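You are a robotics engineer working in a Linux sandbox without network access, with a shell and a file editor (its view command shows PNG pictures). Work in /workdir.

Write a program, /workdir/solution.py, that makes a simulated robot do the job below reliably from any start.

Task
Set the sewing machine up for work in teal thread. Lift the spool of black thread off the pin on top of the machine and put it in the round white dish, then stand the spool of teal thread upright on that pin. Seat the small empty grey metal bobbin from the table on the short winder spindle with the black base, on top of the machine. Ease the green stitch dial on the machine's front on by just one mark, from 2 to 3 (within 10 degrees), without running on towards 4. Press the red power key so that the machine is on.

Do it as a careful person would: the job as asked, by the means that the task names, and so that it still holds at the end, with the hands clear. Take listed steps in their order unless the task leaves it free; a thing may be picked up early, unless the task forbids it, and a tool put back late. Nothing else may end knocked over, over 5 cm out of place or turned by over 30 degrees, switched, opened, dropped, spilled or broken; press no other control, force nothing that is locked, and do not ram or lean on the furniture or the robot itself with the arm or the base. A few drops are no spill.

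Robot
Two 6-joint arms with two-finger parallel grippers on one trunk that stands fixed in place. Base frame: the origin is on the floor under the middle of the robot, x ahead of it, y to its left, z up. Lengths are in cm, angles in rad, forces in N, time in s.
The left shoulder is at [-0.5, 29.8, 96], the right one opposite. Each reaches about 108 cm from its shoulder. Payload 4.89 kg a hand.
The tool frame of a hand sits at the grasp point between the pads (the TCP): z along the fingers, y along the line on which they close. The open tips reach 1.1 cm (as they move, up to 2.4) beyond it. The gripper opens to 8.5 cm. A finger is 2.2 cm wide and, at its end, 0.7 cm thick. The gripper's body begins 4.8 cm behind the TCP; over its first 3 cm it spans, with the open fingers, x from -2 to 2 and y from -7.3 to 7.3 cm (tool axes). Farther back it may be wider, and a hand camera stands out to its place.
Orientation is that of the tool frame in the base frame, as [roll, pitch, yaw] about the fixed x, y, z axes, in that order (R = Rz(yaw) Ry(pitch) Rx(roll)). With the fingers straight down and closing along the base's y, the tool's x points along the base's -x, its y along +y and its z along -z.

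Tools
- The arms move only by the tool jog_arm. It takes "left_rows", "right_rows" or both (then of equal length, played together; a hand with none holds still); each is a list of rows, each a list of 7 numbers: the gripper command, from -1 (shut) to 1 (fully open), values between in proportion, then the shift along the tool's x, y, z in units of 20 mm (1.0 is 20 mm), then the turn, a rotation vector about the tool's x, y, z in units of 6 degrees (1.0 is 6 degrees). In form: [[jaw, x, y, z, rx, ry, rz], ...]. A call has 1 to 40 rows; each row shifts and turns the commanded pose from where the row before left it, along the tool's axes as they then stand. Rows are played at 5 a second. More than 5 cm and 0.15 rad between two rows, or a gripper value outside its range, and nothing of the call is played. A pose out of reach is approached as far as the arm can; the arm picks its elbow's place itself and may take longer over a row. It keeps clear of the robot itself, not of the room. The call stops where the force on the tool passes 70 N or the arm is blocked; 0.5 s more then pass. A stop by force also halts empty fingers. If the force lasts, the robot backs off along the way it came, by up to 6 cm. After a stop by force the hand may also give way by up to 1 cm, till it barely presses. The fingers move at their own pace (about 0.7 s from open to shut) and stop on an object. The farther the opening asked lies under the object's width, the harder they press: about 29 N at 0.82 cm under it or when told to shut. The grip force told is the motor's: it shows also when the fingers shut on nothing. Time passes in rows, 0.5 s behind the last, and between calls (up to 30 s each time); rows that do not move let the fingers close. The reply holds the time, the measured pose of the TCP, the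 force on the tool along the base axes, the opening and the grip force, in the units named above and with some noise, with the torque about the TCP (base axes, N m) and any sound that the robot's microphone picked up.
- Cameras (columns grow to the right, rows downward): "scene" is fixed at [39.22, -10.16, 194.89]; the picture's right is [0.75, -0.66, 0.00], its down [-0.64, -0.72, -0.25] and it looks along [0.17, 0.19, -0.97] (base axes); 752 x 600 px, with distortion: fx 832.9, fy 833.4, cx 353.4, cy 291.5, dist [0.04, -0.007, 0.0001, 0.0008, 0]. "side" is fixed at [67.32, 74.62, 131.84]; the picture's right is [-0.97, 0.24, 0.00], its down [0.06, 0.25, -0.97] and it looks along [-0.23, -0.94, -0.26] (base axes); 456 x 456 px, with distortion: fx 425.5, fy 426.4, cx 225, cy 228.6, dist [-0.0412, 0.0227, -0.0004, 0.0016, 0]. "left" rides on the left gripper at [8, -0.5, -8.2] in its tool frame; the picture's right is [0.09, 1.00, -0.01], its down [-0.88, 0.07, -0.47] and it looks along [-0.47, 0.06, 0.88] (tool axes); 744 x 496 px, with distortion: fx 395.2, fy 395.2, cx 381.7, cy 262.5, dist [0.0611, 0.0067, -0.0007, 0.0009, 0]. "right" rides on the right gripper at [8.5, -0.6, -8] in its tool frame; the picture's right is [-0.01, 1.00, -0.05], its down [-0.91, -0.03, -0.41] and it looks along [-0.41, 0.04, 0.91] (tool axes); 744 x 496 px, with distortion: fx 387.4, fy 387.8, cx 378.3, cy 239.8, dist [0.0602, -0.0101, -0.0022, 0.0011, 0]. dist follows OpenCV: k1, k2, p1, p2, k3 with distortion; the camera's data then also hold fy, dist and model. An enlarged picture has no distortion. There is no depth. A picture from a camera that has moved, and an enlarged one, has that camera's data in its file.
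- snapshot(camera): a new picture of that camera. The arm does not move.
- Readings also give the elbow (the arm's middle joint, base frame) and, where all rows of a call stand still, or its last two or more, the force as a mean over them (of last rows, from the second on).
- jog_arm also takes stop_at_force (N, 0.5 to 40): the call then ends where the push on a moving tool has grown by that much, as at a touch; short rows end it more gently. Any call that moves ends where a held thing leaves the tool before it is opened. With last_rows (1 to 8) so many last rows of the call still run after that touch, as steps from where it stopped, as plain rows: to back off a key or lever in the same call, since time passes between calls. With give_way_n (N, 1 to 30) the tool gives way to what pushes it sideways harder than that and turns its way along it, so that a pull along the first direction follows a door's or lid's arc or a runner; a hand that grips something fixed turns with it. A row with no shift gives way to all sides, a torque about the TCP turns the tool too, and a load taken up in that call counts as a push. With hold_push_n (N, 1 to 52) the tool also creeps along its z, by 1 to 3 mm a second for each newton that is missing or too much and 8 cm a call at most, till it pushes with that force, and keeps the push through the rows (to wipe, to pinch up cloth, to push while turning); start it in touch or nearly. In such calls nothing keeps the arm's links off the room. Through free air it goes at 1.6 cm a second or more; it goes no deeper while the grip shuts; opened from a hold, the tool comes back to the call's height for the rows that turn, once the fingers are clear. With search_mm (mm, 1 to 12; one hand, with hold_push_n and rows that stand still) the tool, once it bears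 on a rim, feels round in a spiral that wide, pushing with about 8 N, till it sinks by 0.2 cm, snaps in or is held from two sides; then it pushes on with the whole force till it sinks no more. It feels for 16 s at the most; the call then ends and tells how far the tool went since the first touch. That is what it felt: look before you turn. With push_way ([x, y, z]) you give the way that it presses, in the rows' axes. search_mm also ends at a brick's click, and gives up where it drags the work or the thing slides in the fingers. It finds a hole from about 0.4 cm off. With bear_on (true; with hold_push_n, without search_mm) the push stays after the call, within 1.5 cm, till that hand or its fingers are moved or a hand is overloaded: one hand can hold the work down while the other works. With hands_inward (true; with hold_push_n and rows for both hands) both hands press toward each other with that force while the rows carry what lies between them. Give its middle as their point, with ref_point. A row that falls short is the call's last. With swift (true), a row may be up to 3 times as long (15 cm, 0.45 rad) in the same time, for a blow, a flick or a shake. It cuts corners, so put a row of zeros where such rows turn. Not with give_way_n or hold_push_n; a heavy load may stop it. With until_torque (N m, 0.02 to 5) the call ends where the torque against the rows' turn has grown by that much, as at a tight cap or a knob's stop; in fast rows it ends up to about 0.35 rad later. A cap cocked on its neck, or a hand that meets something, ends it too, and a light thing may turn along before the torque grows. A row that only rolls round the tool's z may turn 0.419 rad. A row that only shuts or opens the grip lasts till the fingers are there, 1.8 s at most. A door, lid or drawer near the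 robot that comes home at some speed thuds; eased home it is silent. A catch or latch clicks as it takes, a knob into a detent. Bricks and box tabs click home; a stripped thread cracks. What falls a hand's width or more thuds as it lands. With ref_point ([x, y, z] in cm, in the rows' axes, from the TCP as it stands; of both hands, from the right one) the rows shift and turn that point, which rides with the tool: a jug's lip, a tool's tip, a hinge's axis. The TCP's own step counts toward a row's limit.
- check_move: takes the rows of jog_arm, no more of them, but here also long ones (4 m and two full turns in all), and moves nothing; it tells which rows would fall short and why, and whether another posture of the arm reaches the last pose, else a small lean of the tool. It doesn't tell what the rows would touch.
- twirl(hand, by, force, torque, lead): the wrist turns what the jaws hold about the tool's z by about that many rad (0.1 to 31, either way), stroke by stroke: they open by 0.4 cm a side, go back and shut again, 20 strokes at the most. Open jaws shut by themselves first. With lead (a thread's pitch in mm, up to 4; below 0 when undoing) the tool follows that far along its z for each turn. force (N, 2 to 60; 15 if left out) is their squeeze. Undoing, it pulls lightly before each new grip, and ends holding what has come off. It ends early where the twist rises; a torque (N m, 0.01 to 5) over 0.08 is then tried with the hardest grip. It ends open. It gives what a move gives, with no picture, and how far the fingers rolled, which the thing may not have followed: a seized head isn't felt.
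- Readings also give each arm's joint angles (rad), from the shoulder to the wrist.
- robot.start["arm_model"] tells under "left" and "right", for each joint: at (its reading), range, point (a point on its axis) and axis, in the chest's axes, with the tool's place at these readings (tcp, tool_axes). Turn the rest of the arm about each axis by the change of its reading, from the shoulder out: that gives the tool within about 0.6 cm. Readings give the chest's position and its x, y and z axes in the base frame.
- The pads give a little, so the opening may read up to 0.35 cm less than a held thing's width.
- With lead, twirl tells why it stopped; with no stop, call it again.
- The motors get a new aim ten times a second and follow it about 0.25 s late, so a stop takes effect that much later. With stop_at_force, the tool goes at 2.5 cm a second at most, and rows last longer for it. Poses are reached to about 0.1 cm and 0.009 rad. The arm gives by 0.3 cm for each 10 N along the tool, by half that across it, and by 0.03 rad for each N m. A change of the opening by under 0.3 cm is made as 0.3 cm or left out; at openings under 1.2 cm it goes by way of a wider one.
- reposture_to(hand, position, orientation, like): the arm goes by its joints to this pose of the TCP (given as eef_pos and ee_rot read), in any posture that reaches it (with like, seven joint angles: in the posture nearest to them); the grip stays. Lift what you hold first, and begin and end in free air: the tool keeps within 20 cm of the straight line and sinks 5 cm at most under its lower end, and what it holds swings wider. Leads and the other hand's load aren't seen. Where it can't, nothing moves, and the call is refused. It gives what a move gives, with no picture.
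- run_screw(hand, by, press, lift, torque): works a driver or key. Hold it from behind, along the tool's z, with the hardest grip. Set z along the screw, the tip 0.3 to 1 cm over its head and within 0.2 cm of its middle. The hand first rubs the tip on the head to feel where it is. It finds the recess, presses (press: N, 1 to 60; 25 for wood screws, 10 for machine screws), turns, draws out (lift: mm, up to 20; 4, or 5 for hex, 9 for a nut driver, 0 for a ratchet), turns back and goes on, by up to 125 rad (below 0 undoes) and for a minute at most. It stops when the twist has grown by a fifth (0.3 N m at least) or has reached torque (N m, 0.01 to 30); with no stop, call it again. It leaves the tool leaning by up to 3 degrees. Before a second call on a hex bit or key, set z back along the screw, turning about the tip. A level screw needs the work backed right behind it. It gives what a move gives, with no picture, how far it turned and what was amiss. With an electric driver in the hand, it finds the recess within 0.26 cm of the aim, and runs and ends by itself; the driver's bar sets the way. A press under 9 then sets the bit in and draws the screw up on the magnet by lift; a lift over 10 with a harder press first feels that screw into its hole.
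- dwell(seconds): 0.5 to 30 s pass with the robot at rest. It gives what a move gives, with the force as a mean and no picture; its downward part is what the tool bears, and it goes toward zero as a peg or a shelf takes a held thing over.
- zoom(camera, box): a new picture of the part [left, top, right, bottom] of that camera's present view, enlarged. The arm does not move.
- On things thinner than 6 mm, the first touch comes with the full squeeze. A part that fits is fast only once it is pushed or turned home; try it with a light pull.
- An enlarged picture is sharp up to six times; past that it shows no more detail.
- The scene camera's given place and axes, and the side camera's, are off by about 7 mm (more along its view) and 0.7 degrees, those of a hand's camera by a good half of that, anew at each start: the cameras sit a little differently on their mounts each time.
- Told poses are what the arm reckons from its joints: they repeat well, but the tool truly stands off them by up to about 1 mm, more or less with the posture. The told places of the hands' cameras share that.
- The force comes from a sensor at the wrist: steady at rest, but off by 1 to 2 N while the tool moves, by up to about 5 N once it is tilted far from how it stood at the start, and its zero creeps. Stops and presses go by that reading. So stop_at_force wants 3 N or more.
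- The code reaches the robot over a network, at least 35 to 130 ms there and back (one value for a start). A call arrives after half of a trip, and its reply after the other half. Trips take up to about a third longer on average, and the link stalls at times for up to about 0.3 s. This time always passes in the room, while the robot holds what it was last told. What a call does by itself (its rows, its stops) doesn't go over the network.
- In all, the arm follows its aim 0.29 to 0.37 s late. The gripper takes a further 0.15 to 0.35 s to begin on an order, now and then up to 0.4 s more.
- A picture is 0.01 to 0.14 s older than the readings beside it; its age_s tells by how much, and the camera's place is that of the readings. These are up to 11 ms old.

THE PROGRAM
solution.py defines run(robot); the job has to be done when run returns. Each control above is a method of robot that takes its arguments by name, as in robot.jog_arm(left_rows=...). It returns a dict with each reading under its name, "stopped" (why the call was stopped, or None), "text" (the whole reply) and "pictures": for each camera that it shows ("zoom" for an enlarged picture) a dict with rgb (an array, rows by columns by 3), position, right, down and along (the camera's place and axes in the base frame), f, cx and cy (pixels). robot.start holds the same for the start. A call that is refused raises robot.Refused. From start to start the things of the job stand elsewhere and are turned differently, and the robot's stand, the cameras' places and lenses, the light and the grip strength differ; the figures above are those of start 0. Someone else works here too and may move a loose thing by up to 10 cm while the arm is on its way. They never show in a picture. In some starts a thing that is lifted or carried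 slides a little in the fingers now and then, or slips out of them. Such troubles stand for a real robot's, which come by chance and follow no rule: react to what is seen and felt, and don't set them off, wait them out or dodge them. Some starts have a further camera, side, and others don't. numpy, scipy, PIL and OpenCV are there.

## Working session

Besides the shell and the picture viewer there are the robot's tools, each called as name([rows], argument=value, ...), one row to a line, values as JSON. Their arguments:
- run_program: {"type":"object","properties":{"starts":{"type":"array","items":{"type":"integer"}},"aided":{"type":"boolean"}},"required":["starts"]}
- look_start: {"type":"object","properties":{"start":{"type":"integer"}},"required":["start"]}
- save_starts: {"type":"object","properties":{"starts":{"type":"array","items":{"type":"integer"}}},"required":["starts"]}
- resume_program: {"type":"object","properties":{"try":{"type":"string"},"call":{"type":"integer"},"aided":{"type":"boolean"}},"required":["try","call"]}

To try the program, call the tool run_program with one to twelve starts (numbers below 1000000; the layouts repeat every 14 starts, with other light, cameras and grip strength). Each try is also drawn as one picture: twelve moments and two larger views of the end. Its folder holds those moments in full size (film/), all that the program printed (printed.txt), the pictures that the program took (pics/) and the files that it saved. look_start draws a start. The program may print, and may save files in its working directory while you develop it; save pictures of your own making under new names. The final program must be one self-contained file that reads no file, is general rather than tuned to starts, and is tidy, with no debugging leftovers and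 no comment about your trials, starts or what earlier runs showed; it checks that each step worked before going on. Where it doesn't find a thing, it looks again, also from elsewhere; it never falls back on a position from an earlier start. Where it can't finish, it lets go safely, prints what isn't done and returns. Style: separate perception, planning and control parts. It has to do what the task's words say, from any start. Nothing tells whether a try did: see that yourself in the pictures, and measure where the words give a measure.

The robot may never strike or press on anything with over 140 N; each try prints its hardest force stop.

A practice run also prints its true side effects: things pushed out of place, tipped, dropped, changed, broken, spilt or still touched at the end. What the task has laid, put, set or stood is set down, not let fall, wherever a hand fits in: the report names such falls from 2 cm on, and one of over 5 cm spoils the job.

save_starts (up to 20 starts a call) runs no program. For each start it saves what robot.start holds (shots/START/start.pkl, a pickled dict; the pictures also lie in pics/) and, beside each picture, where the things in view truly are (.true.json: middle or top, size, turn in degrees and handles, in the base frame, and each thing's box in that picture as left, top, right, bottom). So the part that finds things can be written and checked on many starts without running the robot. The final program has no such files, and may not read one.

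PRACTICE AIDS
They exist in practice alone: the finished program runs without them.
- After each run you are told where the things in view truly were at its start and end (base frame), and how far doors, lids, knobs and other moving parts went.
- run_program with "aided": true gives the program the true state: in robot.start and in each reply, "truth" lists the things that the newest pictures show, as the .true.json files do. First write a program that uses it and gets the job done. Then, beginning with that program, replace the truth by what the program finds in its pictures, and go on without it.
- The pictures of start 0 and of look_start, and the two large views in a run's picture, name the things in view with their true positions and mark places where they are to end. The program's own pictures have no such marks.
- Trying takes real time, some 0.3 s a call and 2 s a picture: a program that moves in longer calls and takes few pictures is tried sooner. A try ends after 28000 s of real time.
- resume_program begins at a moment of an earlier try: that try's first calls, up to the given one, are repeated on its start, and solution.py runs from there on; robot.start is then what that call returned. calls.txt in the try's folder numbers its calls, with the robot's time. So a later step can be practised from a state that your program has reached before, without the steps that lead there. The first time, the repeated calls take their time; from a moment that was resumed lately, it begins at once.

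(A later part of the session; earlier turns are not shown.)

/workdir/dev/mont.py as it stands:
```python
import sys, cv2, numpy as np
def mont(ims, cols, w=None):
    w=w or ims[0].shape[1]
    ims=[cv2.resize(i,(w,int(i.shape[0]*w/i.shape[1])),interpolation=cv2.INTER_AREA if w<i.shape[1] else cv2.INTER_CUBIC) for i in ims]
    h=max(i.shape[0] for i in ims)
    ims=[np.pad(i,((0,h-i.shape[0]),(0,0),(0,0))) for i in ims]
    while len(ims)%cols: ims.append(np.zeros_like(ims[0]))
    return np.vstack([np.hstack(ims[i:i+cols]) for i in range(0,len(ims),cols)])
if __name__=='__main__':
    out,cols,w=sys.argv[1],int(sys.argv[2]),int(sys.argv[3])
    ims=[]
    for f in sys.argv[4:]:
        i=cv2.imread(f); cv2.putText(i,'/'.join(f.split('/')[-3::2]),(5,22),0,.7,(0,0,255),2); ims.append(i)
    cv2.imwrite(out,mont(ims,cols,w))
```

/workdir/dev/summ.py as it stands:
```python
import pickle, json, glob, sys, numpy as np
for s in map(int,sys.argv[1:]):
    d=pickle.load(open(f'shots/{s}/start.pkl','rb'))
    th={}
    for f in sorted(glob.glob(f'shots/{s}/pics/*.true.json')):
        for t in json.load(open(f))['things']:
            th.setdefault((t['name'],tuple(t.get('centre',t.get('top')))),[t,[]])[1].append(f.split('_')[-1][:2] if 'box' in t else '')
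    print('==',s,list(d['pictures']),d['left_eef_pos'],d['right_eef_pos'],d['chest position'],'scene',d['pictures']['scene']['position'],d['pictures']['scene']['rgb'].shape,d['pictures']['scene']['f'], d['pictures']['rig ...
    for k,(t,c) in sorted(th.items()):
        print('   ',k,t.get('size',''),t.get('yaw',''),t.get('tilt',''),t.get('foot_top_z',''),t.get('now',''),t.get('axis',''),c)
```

```bash
cd /workdir && cat dev/common.py dev/t5.py dev/t2.py dev/lib0.py; cat solution.py | head -150
```

```text
import sys, json, glob, pickle, os, time
sys.path.insert(0,'/workdir/dev')
from mont import mont
for _f in sorted(glob.glob('/workdir/src/*.py')): exec(compile(open(_f).read(),_f,'exec'))
np.set_printoptions(precision=3,suppress=True,linewidth=220)
def load(path):
    p=json.load(open(path.replace('.png','.json'))); p={k:(np.array(v) if isinstance(v,list) else v) for k,v in p.items()}; p['rgb']=cv2.imread(path)[:,:,::-1].copy(); return p
def draw(view,items,up=1,crop=None,text=None):
    im=cv2.resize(view.rgb[:,:,::-1].astype(np.uint8),None,fx=up,fy=up,interpolation=cv2.INTER_CUBIC)
    for shape,pose in items:
        pts,_,shown=view.trace(shape,pose)
        for u in (view.project(apply(pose,pts[shown]))+.5)*up-.5: cv2.circle(im,tuple(int(round(x*16)) for x in u),16,(0,0,255),-1,cv2.LINE_AA,4)
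    if crop is not None:
        c=(view.project(origin(items[0][1]))+.5)*up; r=int(crop*view.scale(origin(items[0][1]))*up)
        im=cv2.resize(cv2.getRectSubPix(im,(2*r,2*r),tuple(map(float,np.clip(c,0,np.array(im.shape[1::-1])-1)))),(400,400),interpolation=cv2.INTER_AREA)
    if text: cv2.putText(im,text,(4,20),0,.65,(255,255,255),4); cv2.putText(im,text,(4,20),0,.65,(200,0,0),2)
    return im
def grid_rect(view,T,a,b,ra,rb,res=30,gamma=1,g=2,o=(0,0,0)):
    A,B=np.meshgrid(np.arange(ra[0],ra[1],1/res),np.arange(rb[0],rb[1],1/res))
    im=sample(view.rgb,view.project(apply(T,np.array(o)+A[...,None]*a+B[...,None]*b)))[:,:,::-1]; im=np.ascontiguousarray(((im/255.)**gamma*255).astype(np.uint8))
    ov=im.copy()
    for t in np.arange(np.ceil(ra[0]/g)*g,ra[1],g):
        x=int(round((t-ra[0])*res)); cv2.line(ov,(x,0),(x,9999),(0,120,255),1); [cv2.putText(i,'%g'%round(t,2),(x+2,12),0,.45,(0,0,255),1) for i in(im,ov)]
    for t in np.arange(np.ceil(rb[0]/g)*g,rb[1],g):
        y=int(round((t-rb[0])*res)); cv2.line(ov,(0,y),(9999,y),(0,120,255),1); [cv2.putText(i,'%g'%round(t,2),(2,y-2),0,.45,(0,0,255),1) for i in(im,ov)]
    return cv2.addWeighted(im,.6,ov,.4,0)
def truth(s):
    th={}
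    for f in glob.glob(f'/workdir/shots/{s%14}/pics/*.true.json'):
        for t in json.load(open(f))['things']:
            n=t['name']
            if n=='spool of thread': n='teal' if t['centre'][2]<95 else 'black'
            if n=='sorting dish' and 'top' not in t: continue
            th[n]=t
    w=np.array(th['bobbin winder spindle']['top']); a=th['stitch length dial']['axis']; yaw=np.arctan2(a[1],a[0])*.7+.3*np.radians(th['spool pin']['yaw']+90)
    return dict(machine=shift(w)@turn(Z,yaw),teal=np.array(th['teal']['centre']),bobbin=np.array(th['empty bobbin']['centre']),dish=np.array(th['sorting dish']['top'])-.7*Z,dish_r=th['sorting dish']['size'][0])
from common import *
for s in map(int,sys.argv[1:]):
    d=pickle.load(open(f'shots/{s}/start.pkl','rb')); T=truth(s); t=time.time()
    fit=find_machine([View(d['pictures'][c]) for c in('scene','left','right')])
    E=inverse(T['machine'])@fit.pose; out=f"{s:3d} M {np.round(origin(E),1)} {turn_vector(E)[2]/DEG:5.1f} q{fit.quality:4.1f} {time.time()-t:.1f}s"
    v=View(d['pictures']['scene'],screens=machine_screens(T['machine']))
    for th,k in((TEAL_SPOOL,'teal'),(BOBBIN,'bobbin'),(DISH,'dish')):
        t=time.time(); fs=find_resting(v,th,T['machine'],apply(T['machine'],(-6,10,0)),44)
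        good=[np.linalg.norm(origin(f.pose)-T[k])<3.5 for f in fs]; r=good.index(True) if any(good) else -1
        out+=f" | {k} rank {r} q {fs[r].quality if r>=0 else 0:.2f} other {max([f.quality for f,g in zip(fs,good) if not g],default=0):.2f} {time.time()-t:.1f}s"
    print(out,flush=True)
from common import *
from scipy.optimize import least_squares, minimize
P='runs/006_start0/pics/'; P3='runs/003_start0/pics/'; P2='runs/002_start0/pics/'
zs=sorted(glob.glob(P+'*zoom.png'))
def cost(v,sh,pose):
    pose=refine(v,sh,lambda x:shift(x)@pose,[1]*3,.06).pose
    pts,n,shown=v.trace(sh,pose); sc=v.scale(origin(pose)); o=v.nearest_edges(v.project(apply(pose,pts)),n,.08*sc)[shown]/sc
    o=o[np.isfinite(o)]; return np.mean(np.log1p((o/.015)**2))
def fitdims(mk,d,views,poses,steps=(.04,.02,.01,.005)):
    d=np.array(d,float); f=lambda d:np.mean([cost(v,mk(*d),p) for v,p in zip(views,poses)]); c=f(d)
    for st in steps:
        for i in range(len(d)):
            for sg in(1,-1):
                while True:
                    e=d.copy(); e[i]+=sg*st; ce=f(e)
                    if ce<c: d,c=e,ce
                    else: break
    return d,c
mkw=lambda h:Shape((Drum(1.185,-h,0),))
mks=lambda h,t,r,b:Shape((Drum(1.54,-h,-h+t),Drum(r,-h+t,h-t),Drum(1.54,h-t,h)),bore=b)
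mkb=lambda h,t,r,b:Shape((Drum(1.02,-h,-h+t),Drum(r,-h+t,h-t),Drum(1.02,h-t,h)),bore=b)
def go(mk,d,files,p):
    vs=[View(load(f)) for f in files]; ps=[locate(v,mk(*d),shift(p),1.2).pose for v in vs]
    d,c=fitdims(mk,d,vs,ps); print(d,c)
    return [(v,refine(v,mk(*d),lambda x:shift(x)@q,[1]*3,.06)) for v,q in zip(vs,ps)]
G=[go(mkw,[.4],zs[0:12:2]+[P2+'018_zoom.png',P3+'065_zoom.png'],[68.2,-4.7,107.2]),
   go(mks,[2.5,.3,1.39,.4],zs[1:12:2],[71.3,3.1,109.9]),
   go(mks,[2.5,.3,1.39,.4],[P+'093_zoom.png',P+'097_zoom.png',P2+'005_zoom.png'],[49.3,-18.1,82.3]),
   go(mkb,[.575,.1,.42,.31],[P+'086_zoom.png',P+'090_zoom.png',P2+'011_zoom.png',P3+'054_zoom.png'],[54.3,9.1,80.35])]
def res(x):
    C=shift(x[:3])@turn(x[3:6]); out=[]
    for k,g in enumerate(G):
        for v,fit in g:
            l=apply(v.from_base,origin(fit.pose)); e=apply(inverse(v.pose@C),x[6+4*k:9+4*k])-l*x[9+4*k]
            r=unit(l); out.append(e-.6*r*(e@r))
    return np.ravel(out)
x0=np.r_[np.zeros(6),np.ravel([np.r_[origin(g[0][1].pose),1] for g in G])]
r=least_squares(res,x0); print(r.x[:3],r.x[3:6]/DEG); print(r.x[6:].reshape(-1,4)); print(res(r.x).reshape(-1,3).T); print([round(f.quality,2) for g in G for v,f in g])
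cov=np.linalg.inv(r.jac.T@r.jac)*np.mean(r.fun**2); print(np.sqrt(np.diag(cov)))
pickle.dump(shift(r.x[:3])@turn(r.x[3:6]),open('dev/corr0.pkl','wb'))
import numpy as np, pickle, json
from scipy.spatial.transform import Rotation as Rot
def pose_of(r,h):
    T=np.eye(4); T[:3,:3]=Rot.from_euler('xyz',r[h+'_ee_rot']).as_matrix(); T[:3,3]=r[h+'_eef_pos']; return T
def mk(p,az=0,tilt=0,roll=0):
    R=Rot.from_euler('z',az,degrees=True)*Rot.from_euler('y',180-tilt,degrees=True)*Rot.from_euler('z',roll,degrees=True)
    T=np.eye(4); T[:3,:3]=R.as_matrix(); T[:3,3]=p; return T
class H:
    def __init__(s,robot,h):
        s.robot=robot; s.h=h; s.r=robot.start; s.jaw=1.0; s.C=pose_of(s.r,h)
    @property
    def T(s): return pose_of(s.r,s.h)
    def rows(s,A,B,step=4.0,turn=0.13):
        rv=Rot.from_matrix(A[:3,:3].T@B[:3,:3]).as_rotvec(); d=B[:3,3]-A[:3,3]
        n=max(1,int(np.ceil(max(np.linalg.norm(d)/step,np.linalg.norm(rv)/turn))))
        out=[]
        for i in range(n):
            R=A[:3,:3]@Rot.from_rotvec(rv*i/n).as_matrix()
            out.append([s.jaw]+list(map(float,R.T@d/n/2))+list(map(float,np.degrees(rv/n)/6)))
        return out
    def jog(s,rows,**k):
        s.r=s.robot.jog_arm(**{s.h+'_rows':rows},**k); return s.r
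    def go(s,B,step=4.0,turn=0.13,**k):
        rows=s.rows(s.C,B,step,turn)+[[s.jaw,0,0,0,0,0,0]]*k.pop('rest',0); s.C=B
        for i in range(0,len(rows),40):
            s.jog(rows[i:i+40],**k)
            if s.r['stopped']: print('STOP',s.r['stopped']); break
        E=np.linalg.inv(B)@s.T
        print(s.h,'go',np.round(B[:3,3],2),'err',np.round(s.T[:3,3]-B[:3,3],2),np.round(Rot.from_matrix(E[:3,:3]).as_rotvec(),3),s.r[s.h+'_force'],s.r[s.h+'_moment'],s.r[s.h+'_grip_width'],extra(s.r))
        return s.r
    def grip(s,w,n=1):
        s.jaw=max(-1,min(1,w/8.5*2-1)); s.jog([[s.jaw,0,0,0,0,0,0]]*n)
        print('grip',w,s.r[s.h+'_grip_width'],s.r[s.h+'_grip_force'],s.r[s.h+'_force'],s.r['time_s'])
def thing(r,name):
    return [t for t in r['truth'] if t['name']==name]
def zoom_at(robot,cam,p,half):
    pic=robot.snapshot(camera=cam)['pictures'][cam]
    d=np.array(p)-pic['position']; u=pic['cx']+pic['f']*d@pic['right']/(d@pic['along']); v=pic['cy']+pic['f']*d@pic['down']/(d@pic['along'])
    r=half*pic['f']/(d@pic['along']); Hh,W=pic['rgb'].shape[:2]; a=W/Hh
    try:
        z=robot.zoom(camera=cam,box=[max(0,int(u-r*a)),max(0,int(v-r)),min(W,int(u+r*a)),min(Hh,int(v+r))])
    except robot.Refused as e: print('refused',e)
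def extra(r):
    skip=('left_','right_','chest','truth','pictures','text','time_s','right joints','left joints')
    return {k:v for k,v in r.items() if not k.startswith(skip) and v is not None}
def st(R,tag=''):
    r=R.r; print(tag,r[R.h+'_eef_pos'],r[R.h+'_force'],r[R.h+'_moment'],r[R.h+'_grip_width'],extra(r))
"""Set a sewing machine up for work in teal thread.

The steps: black spool into the dish, teal spool onto the pin, bobbin onto the
winder spindle, stitch dial from 2 to 3, power on.

The file has five parts: geometry, perception, planning, control and the job.
Lengths are in cm, angles in rad and forces in N; poses are 4 x 4 matrices.
"""
import itertools
from collections import namedtuple
from dataclasses import dataclass, replace
from functools import cached_property

import cv2
import numpy as np
from scipy import ndimage
from scipy.spatial.transform import Rotation


class Trouble(Exception):
    """Something was not found, cannot be reached or did not go as planned."""


# =============================================================================
# Geometry
# =============================================================================

X, Y, Z = np.eye(3)
DEG = np.pi / 180


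def unit(vectors):
    return vectors / np.maximum(np.linalg.norm(vectors, axis=-1, keepdims=True), 1e-12)


def shift(offset):
    """The pose(s) of a pure shift."""
    offset = np.asarray(offset, float)
    poses = np.tile(np.eye(4), offset.shape[:-1] + (1, 1))
    poses[..., :3, 3] = offset
    return poses


def turn(axis, angle=1.0):
    """The pose(s) of a pure turn about an axis through the origin."""
    vectors = np.multiply.outer(np.nan_to_num(angle), axis)
    poses = shift(np.zeros_like(vectors))
    matrices = Rotation.from_rotvec(vectors.reshape(-1, 3)).as_matrix()
    poses[..., :3, :3] = matrices.reshape(vectors.shape + (3,))
    return poses


def inverse(pose):
    return np.linalg.inv(pose)


def apply(pose, points):
    """Points of a frame, given in the frame that its pose refers to."""
    return np.asarray(points, float) @ pose[:3, :3].T + pose[:3, 3]


def origin(pose):
    return pose[..., :3, 3]


def turn_vector(pose):
    return Rotation.from_matrix(pose[:3, :3]).as_rotvec()


def gap(first, second):
    """The distance and the angle between two poses."""
    step = inverse(first) @ second
    return np.linalg.norm(origin(step)), np.linalg.norm(turn_vector(step))


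def between(first, second, part):
    """The pose that lies a part of the straight way from one pose to another."""
    pose = first @ turn(turn_vector(inverse(first) @ second), part)
    pose[:3, 3] = origin(first) + part * (origin(second) - origin(first))
    return pose


def pose_from_axes(position, x_axis, y_axis, z_axis):
    pose = shift(position)
    pose[:3, :3] = Rotation.from_matrix(np.column_stack([x_axis, y_axis, z_axis])).as_matrix()
    return pose


def angle_about(axis, first, second):
    """The turn about an axis that brings one direction nearest to another."""
    cosine = np.sum(first * second, -1) - (first @ axis) * (second @ axis)
    return np.arctan2(np.cross(first, second) @ axis, cosine)


def wrap(angle, middle=0.0):
    return (angle - middle + np.pi) % (2 * np.pi) - np.pi + middle


def grid(*ranges):
    """All combinations of the values, one to a row."""
    return np.stack(np.meshgrid(*ranges, indexing="ij"), -1).reshape(-1, len(ranges)).astype(float)


def span(reach, step):
    """Even steps from -reach to reach that include zero."""
    count = int(np.ceil(reach / step - 1e-9))
    return np.arange(-count, count + 1) * step


# =============================================================================
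# Planning: the arms
# =============================================================================

class Kinematics:
    """One arm: a pan joint, three parallel joints and a wrist with two crossing axes."""

    LIMIT_MARGIN = 0.08
    LEAST_BEND = 0.35  # keeps the elbow and the wrist away from their straight postures

    def __init__(self, model, chest):
        self.used = [i for i, axis in enumerate(model["axis"]) if any(axis)]
        self.limits = np.array(model["range"], float)[self.used]
        self.points = apply(chest, np.array(model["point"])[self.used])
        self.axes = unit(np.array(model["axis"])[self.used] @ chest[:3, :3].T)
        tool = chest @ pose_from_axes(model["tcp"], *model["tool_axes"])
        to_zero = self.links(-np.array(model["at"])[self.used])
        self.points = np.array([apply(link, point) for link, point in zip(to_zero, self.points)])
        self.axes = np.array([link[:3, :3] @ axis for link, axis in zip(to_zero, self.axes)])
        self.tool = to_zero[-1] @ tool
        # The last joint's point is moved to where the wrist's two axes cross.
        self.points[5] += self.axes[5] * ((self.points[4] - self.points[5]) @ self.axes[5])

    def joint(self, index, angle):
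        point = self.points[index]
        return shift(point) @ turn(self.axes[index], angle) @ shift(-point)

    def links(self, angles):
        """How each link has moved from the zero posture."""
        steps = (self.joint(i, angles[..., i]) for i in range(6))
        return list(itertools.accumulate(steps, np.matmul))

    def forward(self, angles):
        return self.links(angles)[-1] @ self.tool

    def solve(self, tools):
        """Joint angles (elbow up) for an array of tool poses; NaN where out of reach."""
        points, axes = self.points, self.axes
        across = axes[1]
        moved = tools @ inverse(self.tool)
        wrist = moved[:, :3, :3] @ points[5] + origin(moved) - points[0]
```

View /workdir/start0/pics/000_scene.png

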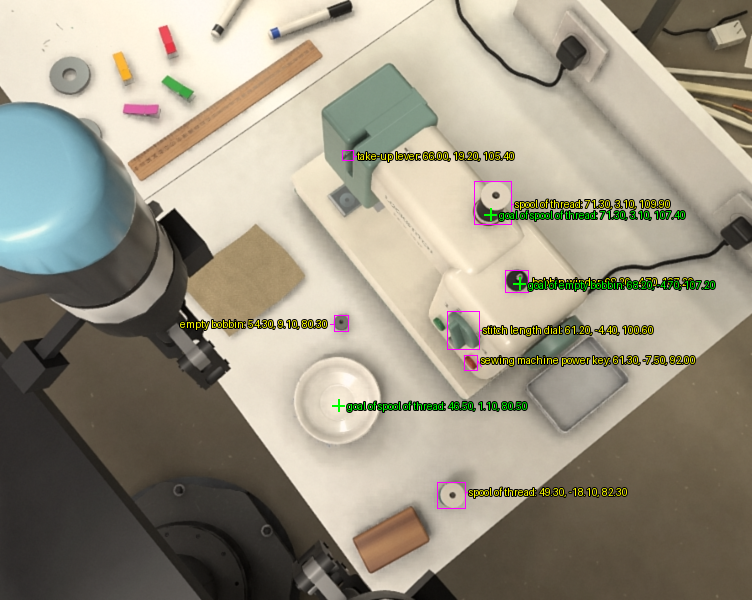

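```bash
cd /workdir && ls shots/2/pics runs/003_start0 runs/003_start0/pics | head -150 | tr '\n' ' '; cat dev/mont.py; python dev/mont.py dev/m1.png 4 480 $(for s in 2 3 15 16 17 18 19 23 25 26 33 4; do ls shots/$s/pics/*scene.png; done)
```

```text
runs/003_start0: calls.txt film film.png pics printed.txt solution.py  runs/003_start0/pics: 000_left.json 000_left.png 000_right.json 000_right.png 000_scene.json 000_scene.png 000_side.json 000_side.png 005_right.json 005_right.png 010_right.json 010_right.png 011_side.json 011_side.png 012_zoom.json 012_zoom.png 014_right.json 014_right.png 015_right.json 015_right.png 016_zoom.json 016_zoom.png 017_side.json 017_side.png 018_zoom.json 018_zoom.png 022_right.json 022_right.png 028_right.json 028_right.png 034_right.json 034_right.png 039_right.json 039_right.png 042_right.json 042_right.png 045_right.json 045_right.png 053_right.json 053_right.png 054_zoom.json 054_zoom.png 056_right.json 056_right.png 057_zoom.json 057_zoom.png 058_side.json 058_side.png 059_zoom.json 059_zoom.png 064_right.json 064_right.png 065_zoom.json 065_zoom.png 081_right.json 081_right.png 082_zoom.json 082_zoom.png 086_right.json 086_right.png 087_zoom.json 087_zoom.png 092_side.json 092_side.png 094_right.json 094_right.png 095_zoom.json 095_zoom.png 096_scene.json 096_scene.png 097_zoom.json 097_zoom.png 109_right.json 109_right.png 110_zoom.json 110_zoom.png 115_right.json 115_right.png 116_zoom.json 116_zoom.png 117_scene.json 117_scene.png 118_side.json 118_side.png 132_right.json 132_right.png 133_zoom.json 133_zoom.png 134_scene.json 134_scene.png 135_side.json 135_side.png 137_right.json 137_right.png  shots/2/pics: 000_left.json 000_left.png 000_left.true.json 000_right.json 000_right.png 000_right.true.json 000_scene.json 000_scene.png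 000_scene.true.json 000_side.json 000_side.png 000_side.true.json import sys, cv2, numpy as np
def mont(ims, cols, w=None):
    w=w or ims[0].shape[1]
    ims=[cv2.resize(i,(w,int(i.shape[0]*w/i.shape[1])),interpolation=cv2.INTER_AREA if w<i.shape[1] else cv2.INTER_CUBIC) for i in ims]
    h=max(i.shape[0] for i in ims)
    ims=[np.pad(i,((0,h-i.shape[0]),(0,0),(0,0))) for i in ims]
    while len(ims)%cols: ims.append(np.zeros_like(ims[0]))
    return np.vstack([np.hstack(ims[i:i+cols]) for i in range(0,len(ims),cols)])
if __name__=='__main__':
    out,cols,w=sys.argv[1],int(sys.argv[2]),int(sys.argv[3])
    ims=[]
    for f in sys.argv[4:]:
        i=cv2.imread(f); cv2.putText(i,'/'.join(f.split('/')[-3::2]),(5,22),0,.7,(0,0,255),2); ims.append(i)
    cv2.imwrite(out,mont(ims,cols,w))
```

View /workdir/dev/m1.png

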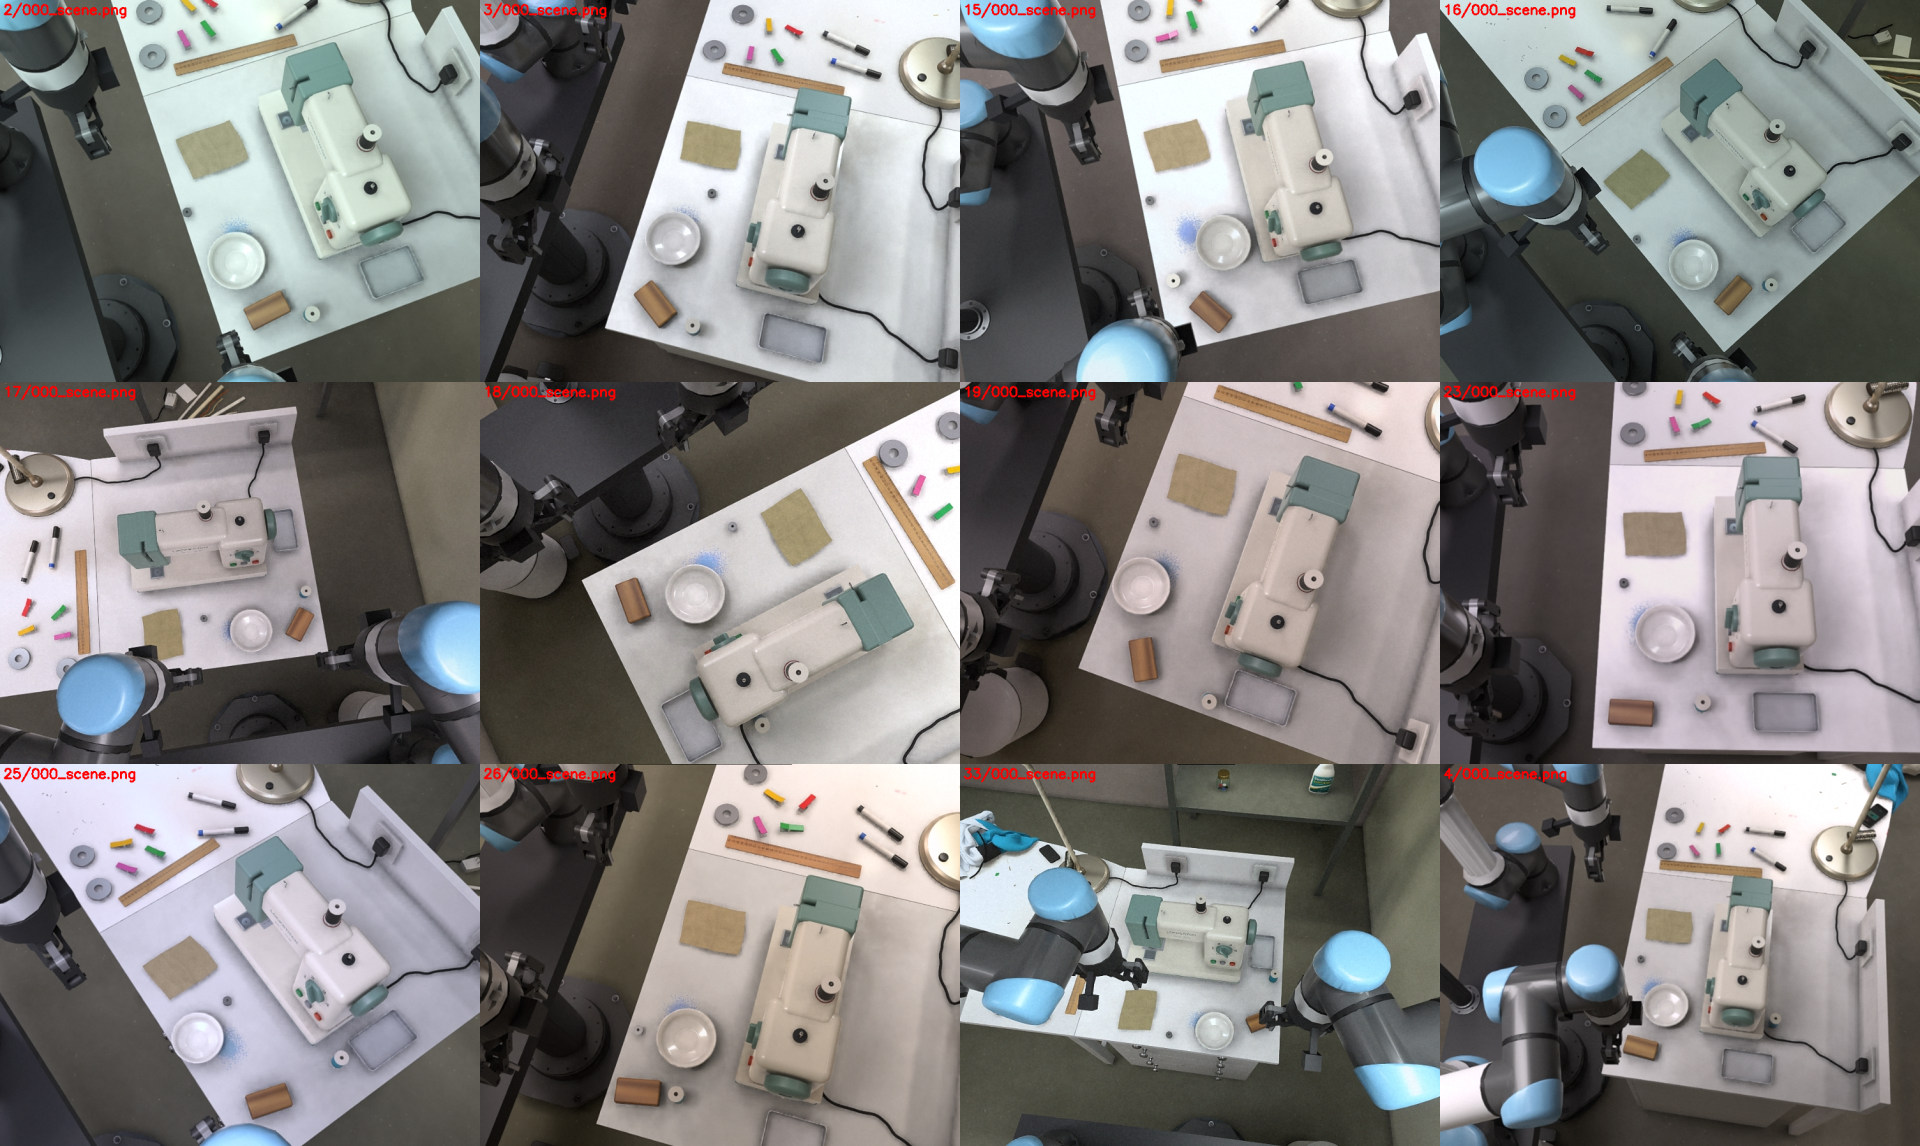

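```bash
cd /workdir && P=runs/003_start0/pics; python dev/mont.py dev/m1.png 4 480 $P/082_zoom.png $P/086_right.png $P/095_zoom.png $P/109_right.png $P/110_zoom.png $P/115_right.png $P/132_right.png $P/137_right.png $P/117_scene.png $P/134_scene.png $P/039_right.png $P/064_right.png; python dev/summ.py 0 1 2 3 4 5 6 7 8 9 10 11 12 13 | cut -c1-260 | head -60; grep -c . runs/006_start0/calls.txt; cat dev/t4.py
```

```text
== 0 ['scene', 'right', 'left', 'side'] [37.48, 10.15, 131.41] [34.45, -17.86, 133.02] [-0.01, -0.0, 95.99] scene [ 39.22 -10.16 194.89] (600, 752, 3) 832.9 (496, 744, 3) 387.4
    ('bobbin winder', (68.2, -4.7, 107.2))     0.0 [-0.08, -1.0, 0.0] ['le', 'ri', 'sc', 'si']
    ('bobbin winder spindle', (68.2, -4.7, 107.2)) [2.4, 2.4] -94.0     ['', '', '', '']
    ('empty bobbin', (54.3, 9.1, 80.3)) [2.1, 2.1, 1.2] -126.0 0 [79.8, 80.9]   ['le', 'ri', 'sc', 'si']
    ('sewing machine power key', (61.3, -7.5, 92.0))     -0.0 [1.0, -0.08, 0.0] ['le', 'ri', 'sc', 'si']
    ('sorting dish', (46.5, 1.1, 80.5)) [5.8, 5.8] 172.0     ['', '', '', '']
    ('spool of thread', (49.3, -18.1, 82.3)) [3.1, 3.1, 5.0] 20.0 0 [79.8, 84.8]   ['le', 'ri', 'sc', 'si']
    ('spool of thread', (71.3, 3.1, 109.9)) [3.1, 3.1, 5.0] -94.0 0 [107.4, 112.4]   ['le', 'ri', 'sc', 'si']
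    ('spool pin', (71.3, 3.1, 107.4)) [3.4, 3.4] -94.0     ['', '', '', '']
    ('stitch length dial', (61.2, -4.4, 100.6))     -30.0 [1.0, -0.08, 0.0] ['le', 'ri', 'sc', 'si']
    ('take-up lever', (66.0, 19.2, 105.4))     0.01 [0.0, 0.0, -1.0] ['le', 'ri', 'sc', 'si']
== 1 ['scene', 'right', 'left', 'side'] [33.9, 18.81, 133.19] [37.23, -10.78, 128.89] [0.01, 0.01, 96.0] scene [ -0.34  15.3  225.33] (600, 752, 3) 787.4 (496, 744, 3) 364.3
    ('bobbin winder', (68.5, 0.7, 108.3))     0.0 [-0.05, -1.0, 0.0] ['le', 'ri', 'sc', 'si']
    ('bobbin winder spindle', (68.5, 0.7, 108.3)) [2.4, 2.4] -93.0     ['', '', '', '']
    ('empty bobbin', (37.8, 16.2, 81.4)) [2.1, 2.1, 1.2] -46.0 0 [80.8, 82.0]   ['le', 'ri', 'sc', 'si']
    ('handwheel', (68.5, -7.0, 102.3))     -0.0 [-0.05, -1.0, 0.0] ['', 'ri', 'sc', 'si']
    ('sewing machine power key', (61.7, -2.3, 93.0))     -0.0 [1.0, -0.05, 0.0] ['le', 'ri', 'sc', 'si']
    ('sorting dish', (51.9, 1.4, 81.6)) [6.3, 6.3] 82.0     ['', '', '', '']
    ('spool of thread', (38.7, -4.0, 83.3)) [3.1, 3.1, 5.0] 79.0 0 [80.8, 85.8]   ['le', 'ri', 'sc', 'si']
    ('spool of thread', (71.4, 8.6, 110.9)) [3.1, 3.1, 5.0] -93.0 0 [108.4, 113.4]   ['le', 'ri', 'sc', 'si']
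    ('spool pin', (71.4, 8.6, 108.4)) [3.4, 3.4] -93.0     ['', '', '', '']
    ('stitch length dial', (61.5, 0.8, 101.6))     -30.0 [1.0, -0.05, 0.0] ['le', 'ri', 'sc', 'si']
    ('take-up lever', (65.6, 24.6, 106.4))     0.01 [0.0, 0.0, -1.0] ['le', 'ri', '', '']
== 2 ['scene', 'right', 'left', 'side'] [34.95, 16.85, 132.44] [41.73, -22.51, 127.81] [0.01, -0.01, 96.0] scene [ 42.34 -17.07 197.78] (600, 752, 3) 832.9 (496, 744, 3) 421.2
    ('bobbin winder', (74.0, -0.4, 107.1))     0.0 [-0.03, -1.0, 0.0] ['', '', 'sc', 'si']
    ('bobbin winder spindle', (74.0, -0.4, 107.1)) [2.4, 2.4] -92.0     ['', '', '', '']
    ('empty bobbin', (42.0, 14.1, 80.3)) [2.1, 2.1, 1.2] -33.0 0 [79.7, 80.8]   ['le', 'ri', 'sc', 'si']
    ('handwheel', (74.1, -8.2, 101.2))     -0.0 [-0.03, -1.0, 0.0] ['', 'ri', 'sc', '']
    ('sewing machine power key', (67.3, -3.6, 91.9))     -0.0 [1.0, -0.03, 0.0] ['le', 'ri', 'sc', 'si']
    ('sorting dish', (48.4, -0.5, 80.4)) [6.1, 6.1] -44.0     ['', '', '', '']
    ('spool of thread', (59.0, -16.6, 82.2)) [3.1, 3.1, 5.0] -80.0 0 [79.7, 84.7]   ['le', 'ri', 'sc', 'si']
    ('spool of thread', (76.7, 7.5, 109.8)) [3.1, 3.1, 5.0] -92.0 0 [107.3, 112.3]   ['', '', 'sc', 'si']
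    ('spool pin', (76.7, 7.5, 107.3)) [3.4, 3.4] -92.0     ['', '', '', '']
    ('stitch length dial', (67.0, -0.5, 100.5))     -30.0 [1.0, -0.03, 0.0] ['le', '', 'sc', 'si']
== 3 ['scene', 'right', 'left', 'side'] [36.25, 13.85, 130.25] [35.57, -15.44, 127.78] [0.01, 0.01, 95.98] scene [ 62.06 -32.   190.  ] (600, 752, 3) 783.9 (496, 744, 3) 433.6
    ('bobbin winder', (70.5, -2.7, 107.1))     0.0 [-0.02, -1.0, 0.0] ['le', '', 'sc', 'si']
    ('bobbin winder spindle', (70.5, -2.7, 107.1)) [2.4, 2.4] -91.0     ['', '', '', '']
    ('empty bobbin', (52.0, 11.3, 80.2)) [2.1, 2.1, 1.2] 161.0 0 [79.7, 80.8]   ['le', 'ri', 'sc', 'si']
    ('handwheel', (70.7, -10.5, 101.1))     -0.0 [-0.02, -1.0, 0.0] ['', 'ri', 'sc', '']
    ('sewing machine power key', (63.8, -5.9, 91.8))     -0.0 [1.0, -0.02, 0.0] ['le', 'ri', 'sc', 'si']
    ('sorting dish', (46.2, -2.1, 80.4)) [6.1, 6.1] -52.0     ['', '', '', '']
    ('spool of thread', (55.0, -19.6, 82.2)) [3.1, 3.1, 5.0] 19.0 0 [79.7, 84.7]   ['le', 'ri', 'sc', 'si']
    ('spool of thread', (73.2, 5.2, 109.8)) [3.1, 3.1, 5.0] -91.0 0 [107.3, 112.3]   ['le', '', 'sc', 'si']
    ('spool pin', (73.2, 5.2, 107.3)) [3.4, 3.4] -91.0     ['', '', '', '']
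    ('stitch length dial', (63.5, -2.8, 100.4))     -30.0 [1.0, -0.02, 0.0] ['le', 'ri', 'sc', 'si']
    ('take-up lever', (67.0, 21.0, 105.2))     0.01 [0.0, 0.0, -1.0] ['le', '', 'sc', 'si']
== 4 ['scene', 'right', 'left', 'side'] [36.45, 13.23, 131.85] [41.99, -22.04, 127.29] [-0.01, 0.01, 95.99] scene [ 53.99 -49.09 220.11] (600, 752, 3) 808.4 (496, 744, 3) 389.0
    ('bobbin winder', (68.3, -2.9, 106.7))     0.0 [-0.12, -0.99, 0.0] ['le', '', 'sc', 'si']
    ('bobbin winder spindle', (68.3, -2.9, 106.7)) [2.4, 2.4] -97.0     ['', '', '', '']
    ('empty bobbin', (41.4, 14.1, 79.8)) [2.1, 2.1, 1.2] 119.0 0 [79.2, 80.4]   ['le', 'ri', 'sc', 'si']
    ('handwheel', (67.7, -10.6, 100.7))     -0.0 [-0.12, -0.99, 0.0] ['', 'ri', 'sc', '']
    ('sewing machine power key', (61.3, -5.4, 91.4))     -0.0 [0.99, -0.12, 0.0] ['le', 'ri', 'sc', '']
    ('sorting dish', (49.5, -1.2, 79.9)) [6.3, 6.3] -111.0     ['', '', '', '']
    ('spool of thread', (71.8, 4.7, 109.3)) [3.1, 3.1, 5.0] -97.0 0 [106.8, 111.8]   ['le', 'ri', 'sc', 'si']
    ('spool of thread', (79.9, -5.0, 81.7)) [3.1, 3.1, 5.0] 121.0 0 [79.2, 84.2]   ['', '', 'sc', 'si']
    ('spool pin', (71.8, 4.7, 106.8)) [3.4, 3.4] -97.0     ['', '', '', '']
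    ('stitch length dial', (61.4, -2.3, 100.0))     -30.0 [0.99, -0.12, 0.0] ['le', 'ri', 'sc', 'si']
    ('take-up lever', (67.2, 21.1, 104.8))     0.01 [0.0, 0.0, -1.0] ['le', 'ri', '', '']
== 5 ['scene', 'right', 'left', 'side'] [34.37, 18.03, 134.67] [37.33, -10.72, 127.81] [0.0, 0.0, 95.99] scene [ 28.98  -8.26 195.3 ] (600, 752, 3) 619.4 (496, 744, 3) 445.6
    ('bobbin winder', (72.9, 1.4, 107.1))     0.0 [-0.02, -1.0, 0.0] ['le', '', 'sc', 'si']
84
from common import *
P='runs/006_start0/pics/'; P3='runs/003_start0/pics/'; P2='runs/002_start0/pics/'
C=pickle.load(open('dev/corr0.pkl','rb')); M=shift([68.215,-4.759,107.189])@turn(Z,-4.45*DEG)
def cost(v,sh,pose,w):
    pts,n,shown=v.trace(sh,pose); sc=v.scale(origin(pose)); o=v.nearest_edges(v.project(apply(pose,pts)),n,w*sc)[shown]/sc
    o[~np.isfinite(o)]=w*.6; return np.mean(np.log1p((o/(w/5))**2))
def fitdims(mk,d,views):
    d=np.array(d,float)
    for st,w in((.08,.3),(.04,.2),(.04,.15),(.02,.1),(.02,.1),(.01,.1),(.005,.08)):
        f=lambda d:np.mean([cost(v,*mk(*d),w) for v in views]); c=f(d)
        for i in range(len(d)):
            for sg in(1,-1):
                while True:
                    e=d.copy(); e[i]+=sg*st; ce=f(e)
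                    if ce<c: d,c=e,ce
                    else: break
    print(d,c); return d
F=turn(Y,-90*DEG)
ims=[]
def go(mk,d,files,crop):
    vs=[View(load(f),C) for f in files]; d=fitdims(mk,d,vs)
    for v in vs: ims.append(draw(v,[mk(*d)],up=2,crop=crop))
go(lambda y,z,r,h:(Shape((Drum(r,0.05,h),)),M@shift([-6.3,y,z])@F),[-.2,-6.63,2.3,1.2],[P2+'027_zoom.png',P+'066_zoom.png',P+'070_zoom.png',P+'073_zoom.png'],3.2)
go(lambda y,z,t,w,a:(Shape((Drum(2.27,0.05,1.1),),lines=[((1,s*w,t),(2.2,s*w,t)) for s in(1,-1)]*6+[((x,-.2,t),(x,.2,t)) for x in(1,2.2)]*20),M@shift([-6.3,y,z])@F@turn(Z,a*10*DEG)),[-.2,-6.63,2.1,.1,3],[P2+'027_zoom.png',P+'066_zoom.png',P+'070_zoom.png',P+'073_zoom.png'],3.2)
go(lambda y,z,r,h:(Shape((Drum(r,0,h),)),M@shift([-6.3,y,z])@F),[-3.3,-15.23,.9,.65],[P+'066_zoom.png',P+'070_zoom.png',P+'073_zoom.png'],1.6)
go(lambda x,y,r:(Shape((Drum(r,-.15,0),)),M@shift([x,y,.17])),[2.5,8,1.7],[P3+'016_zoom.png',P3+'039_right.png'],2.6)
go(lambda x,y,z,r,w:(Shape((Drum(r,0,0),),bore=r-w),shift([x,y,79.77+z])),[46.5,1.05,3.5,5.8,.2],[P+'079_zoom.png',P+'083_zoom.png',P2+'008_zoom.png'],7)
cv2.imwrite('dev/m1.png',mont(ims,4))
```

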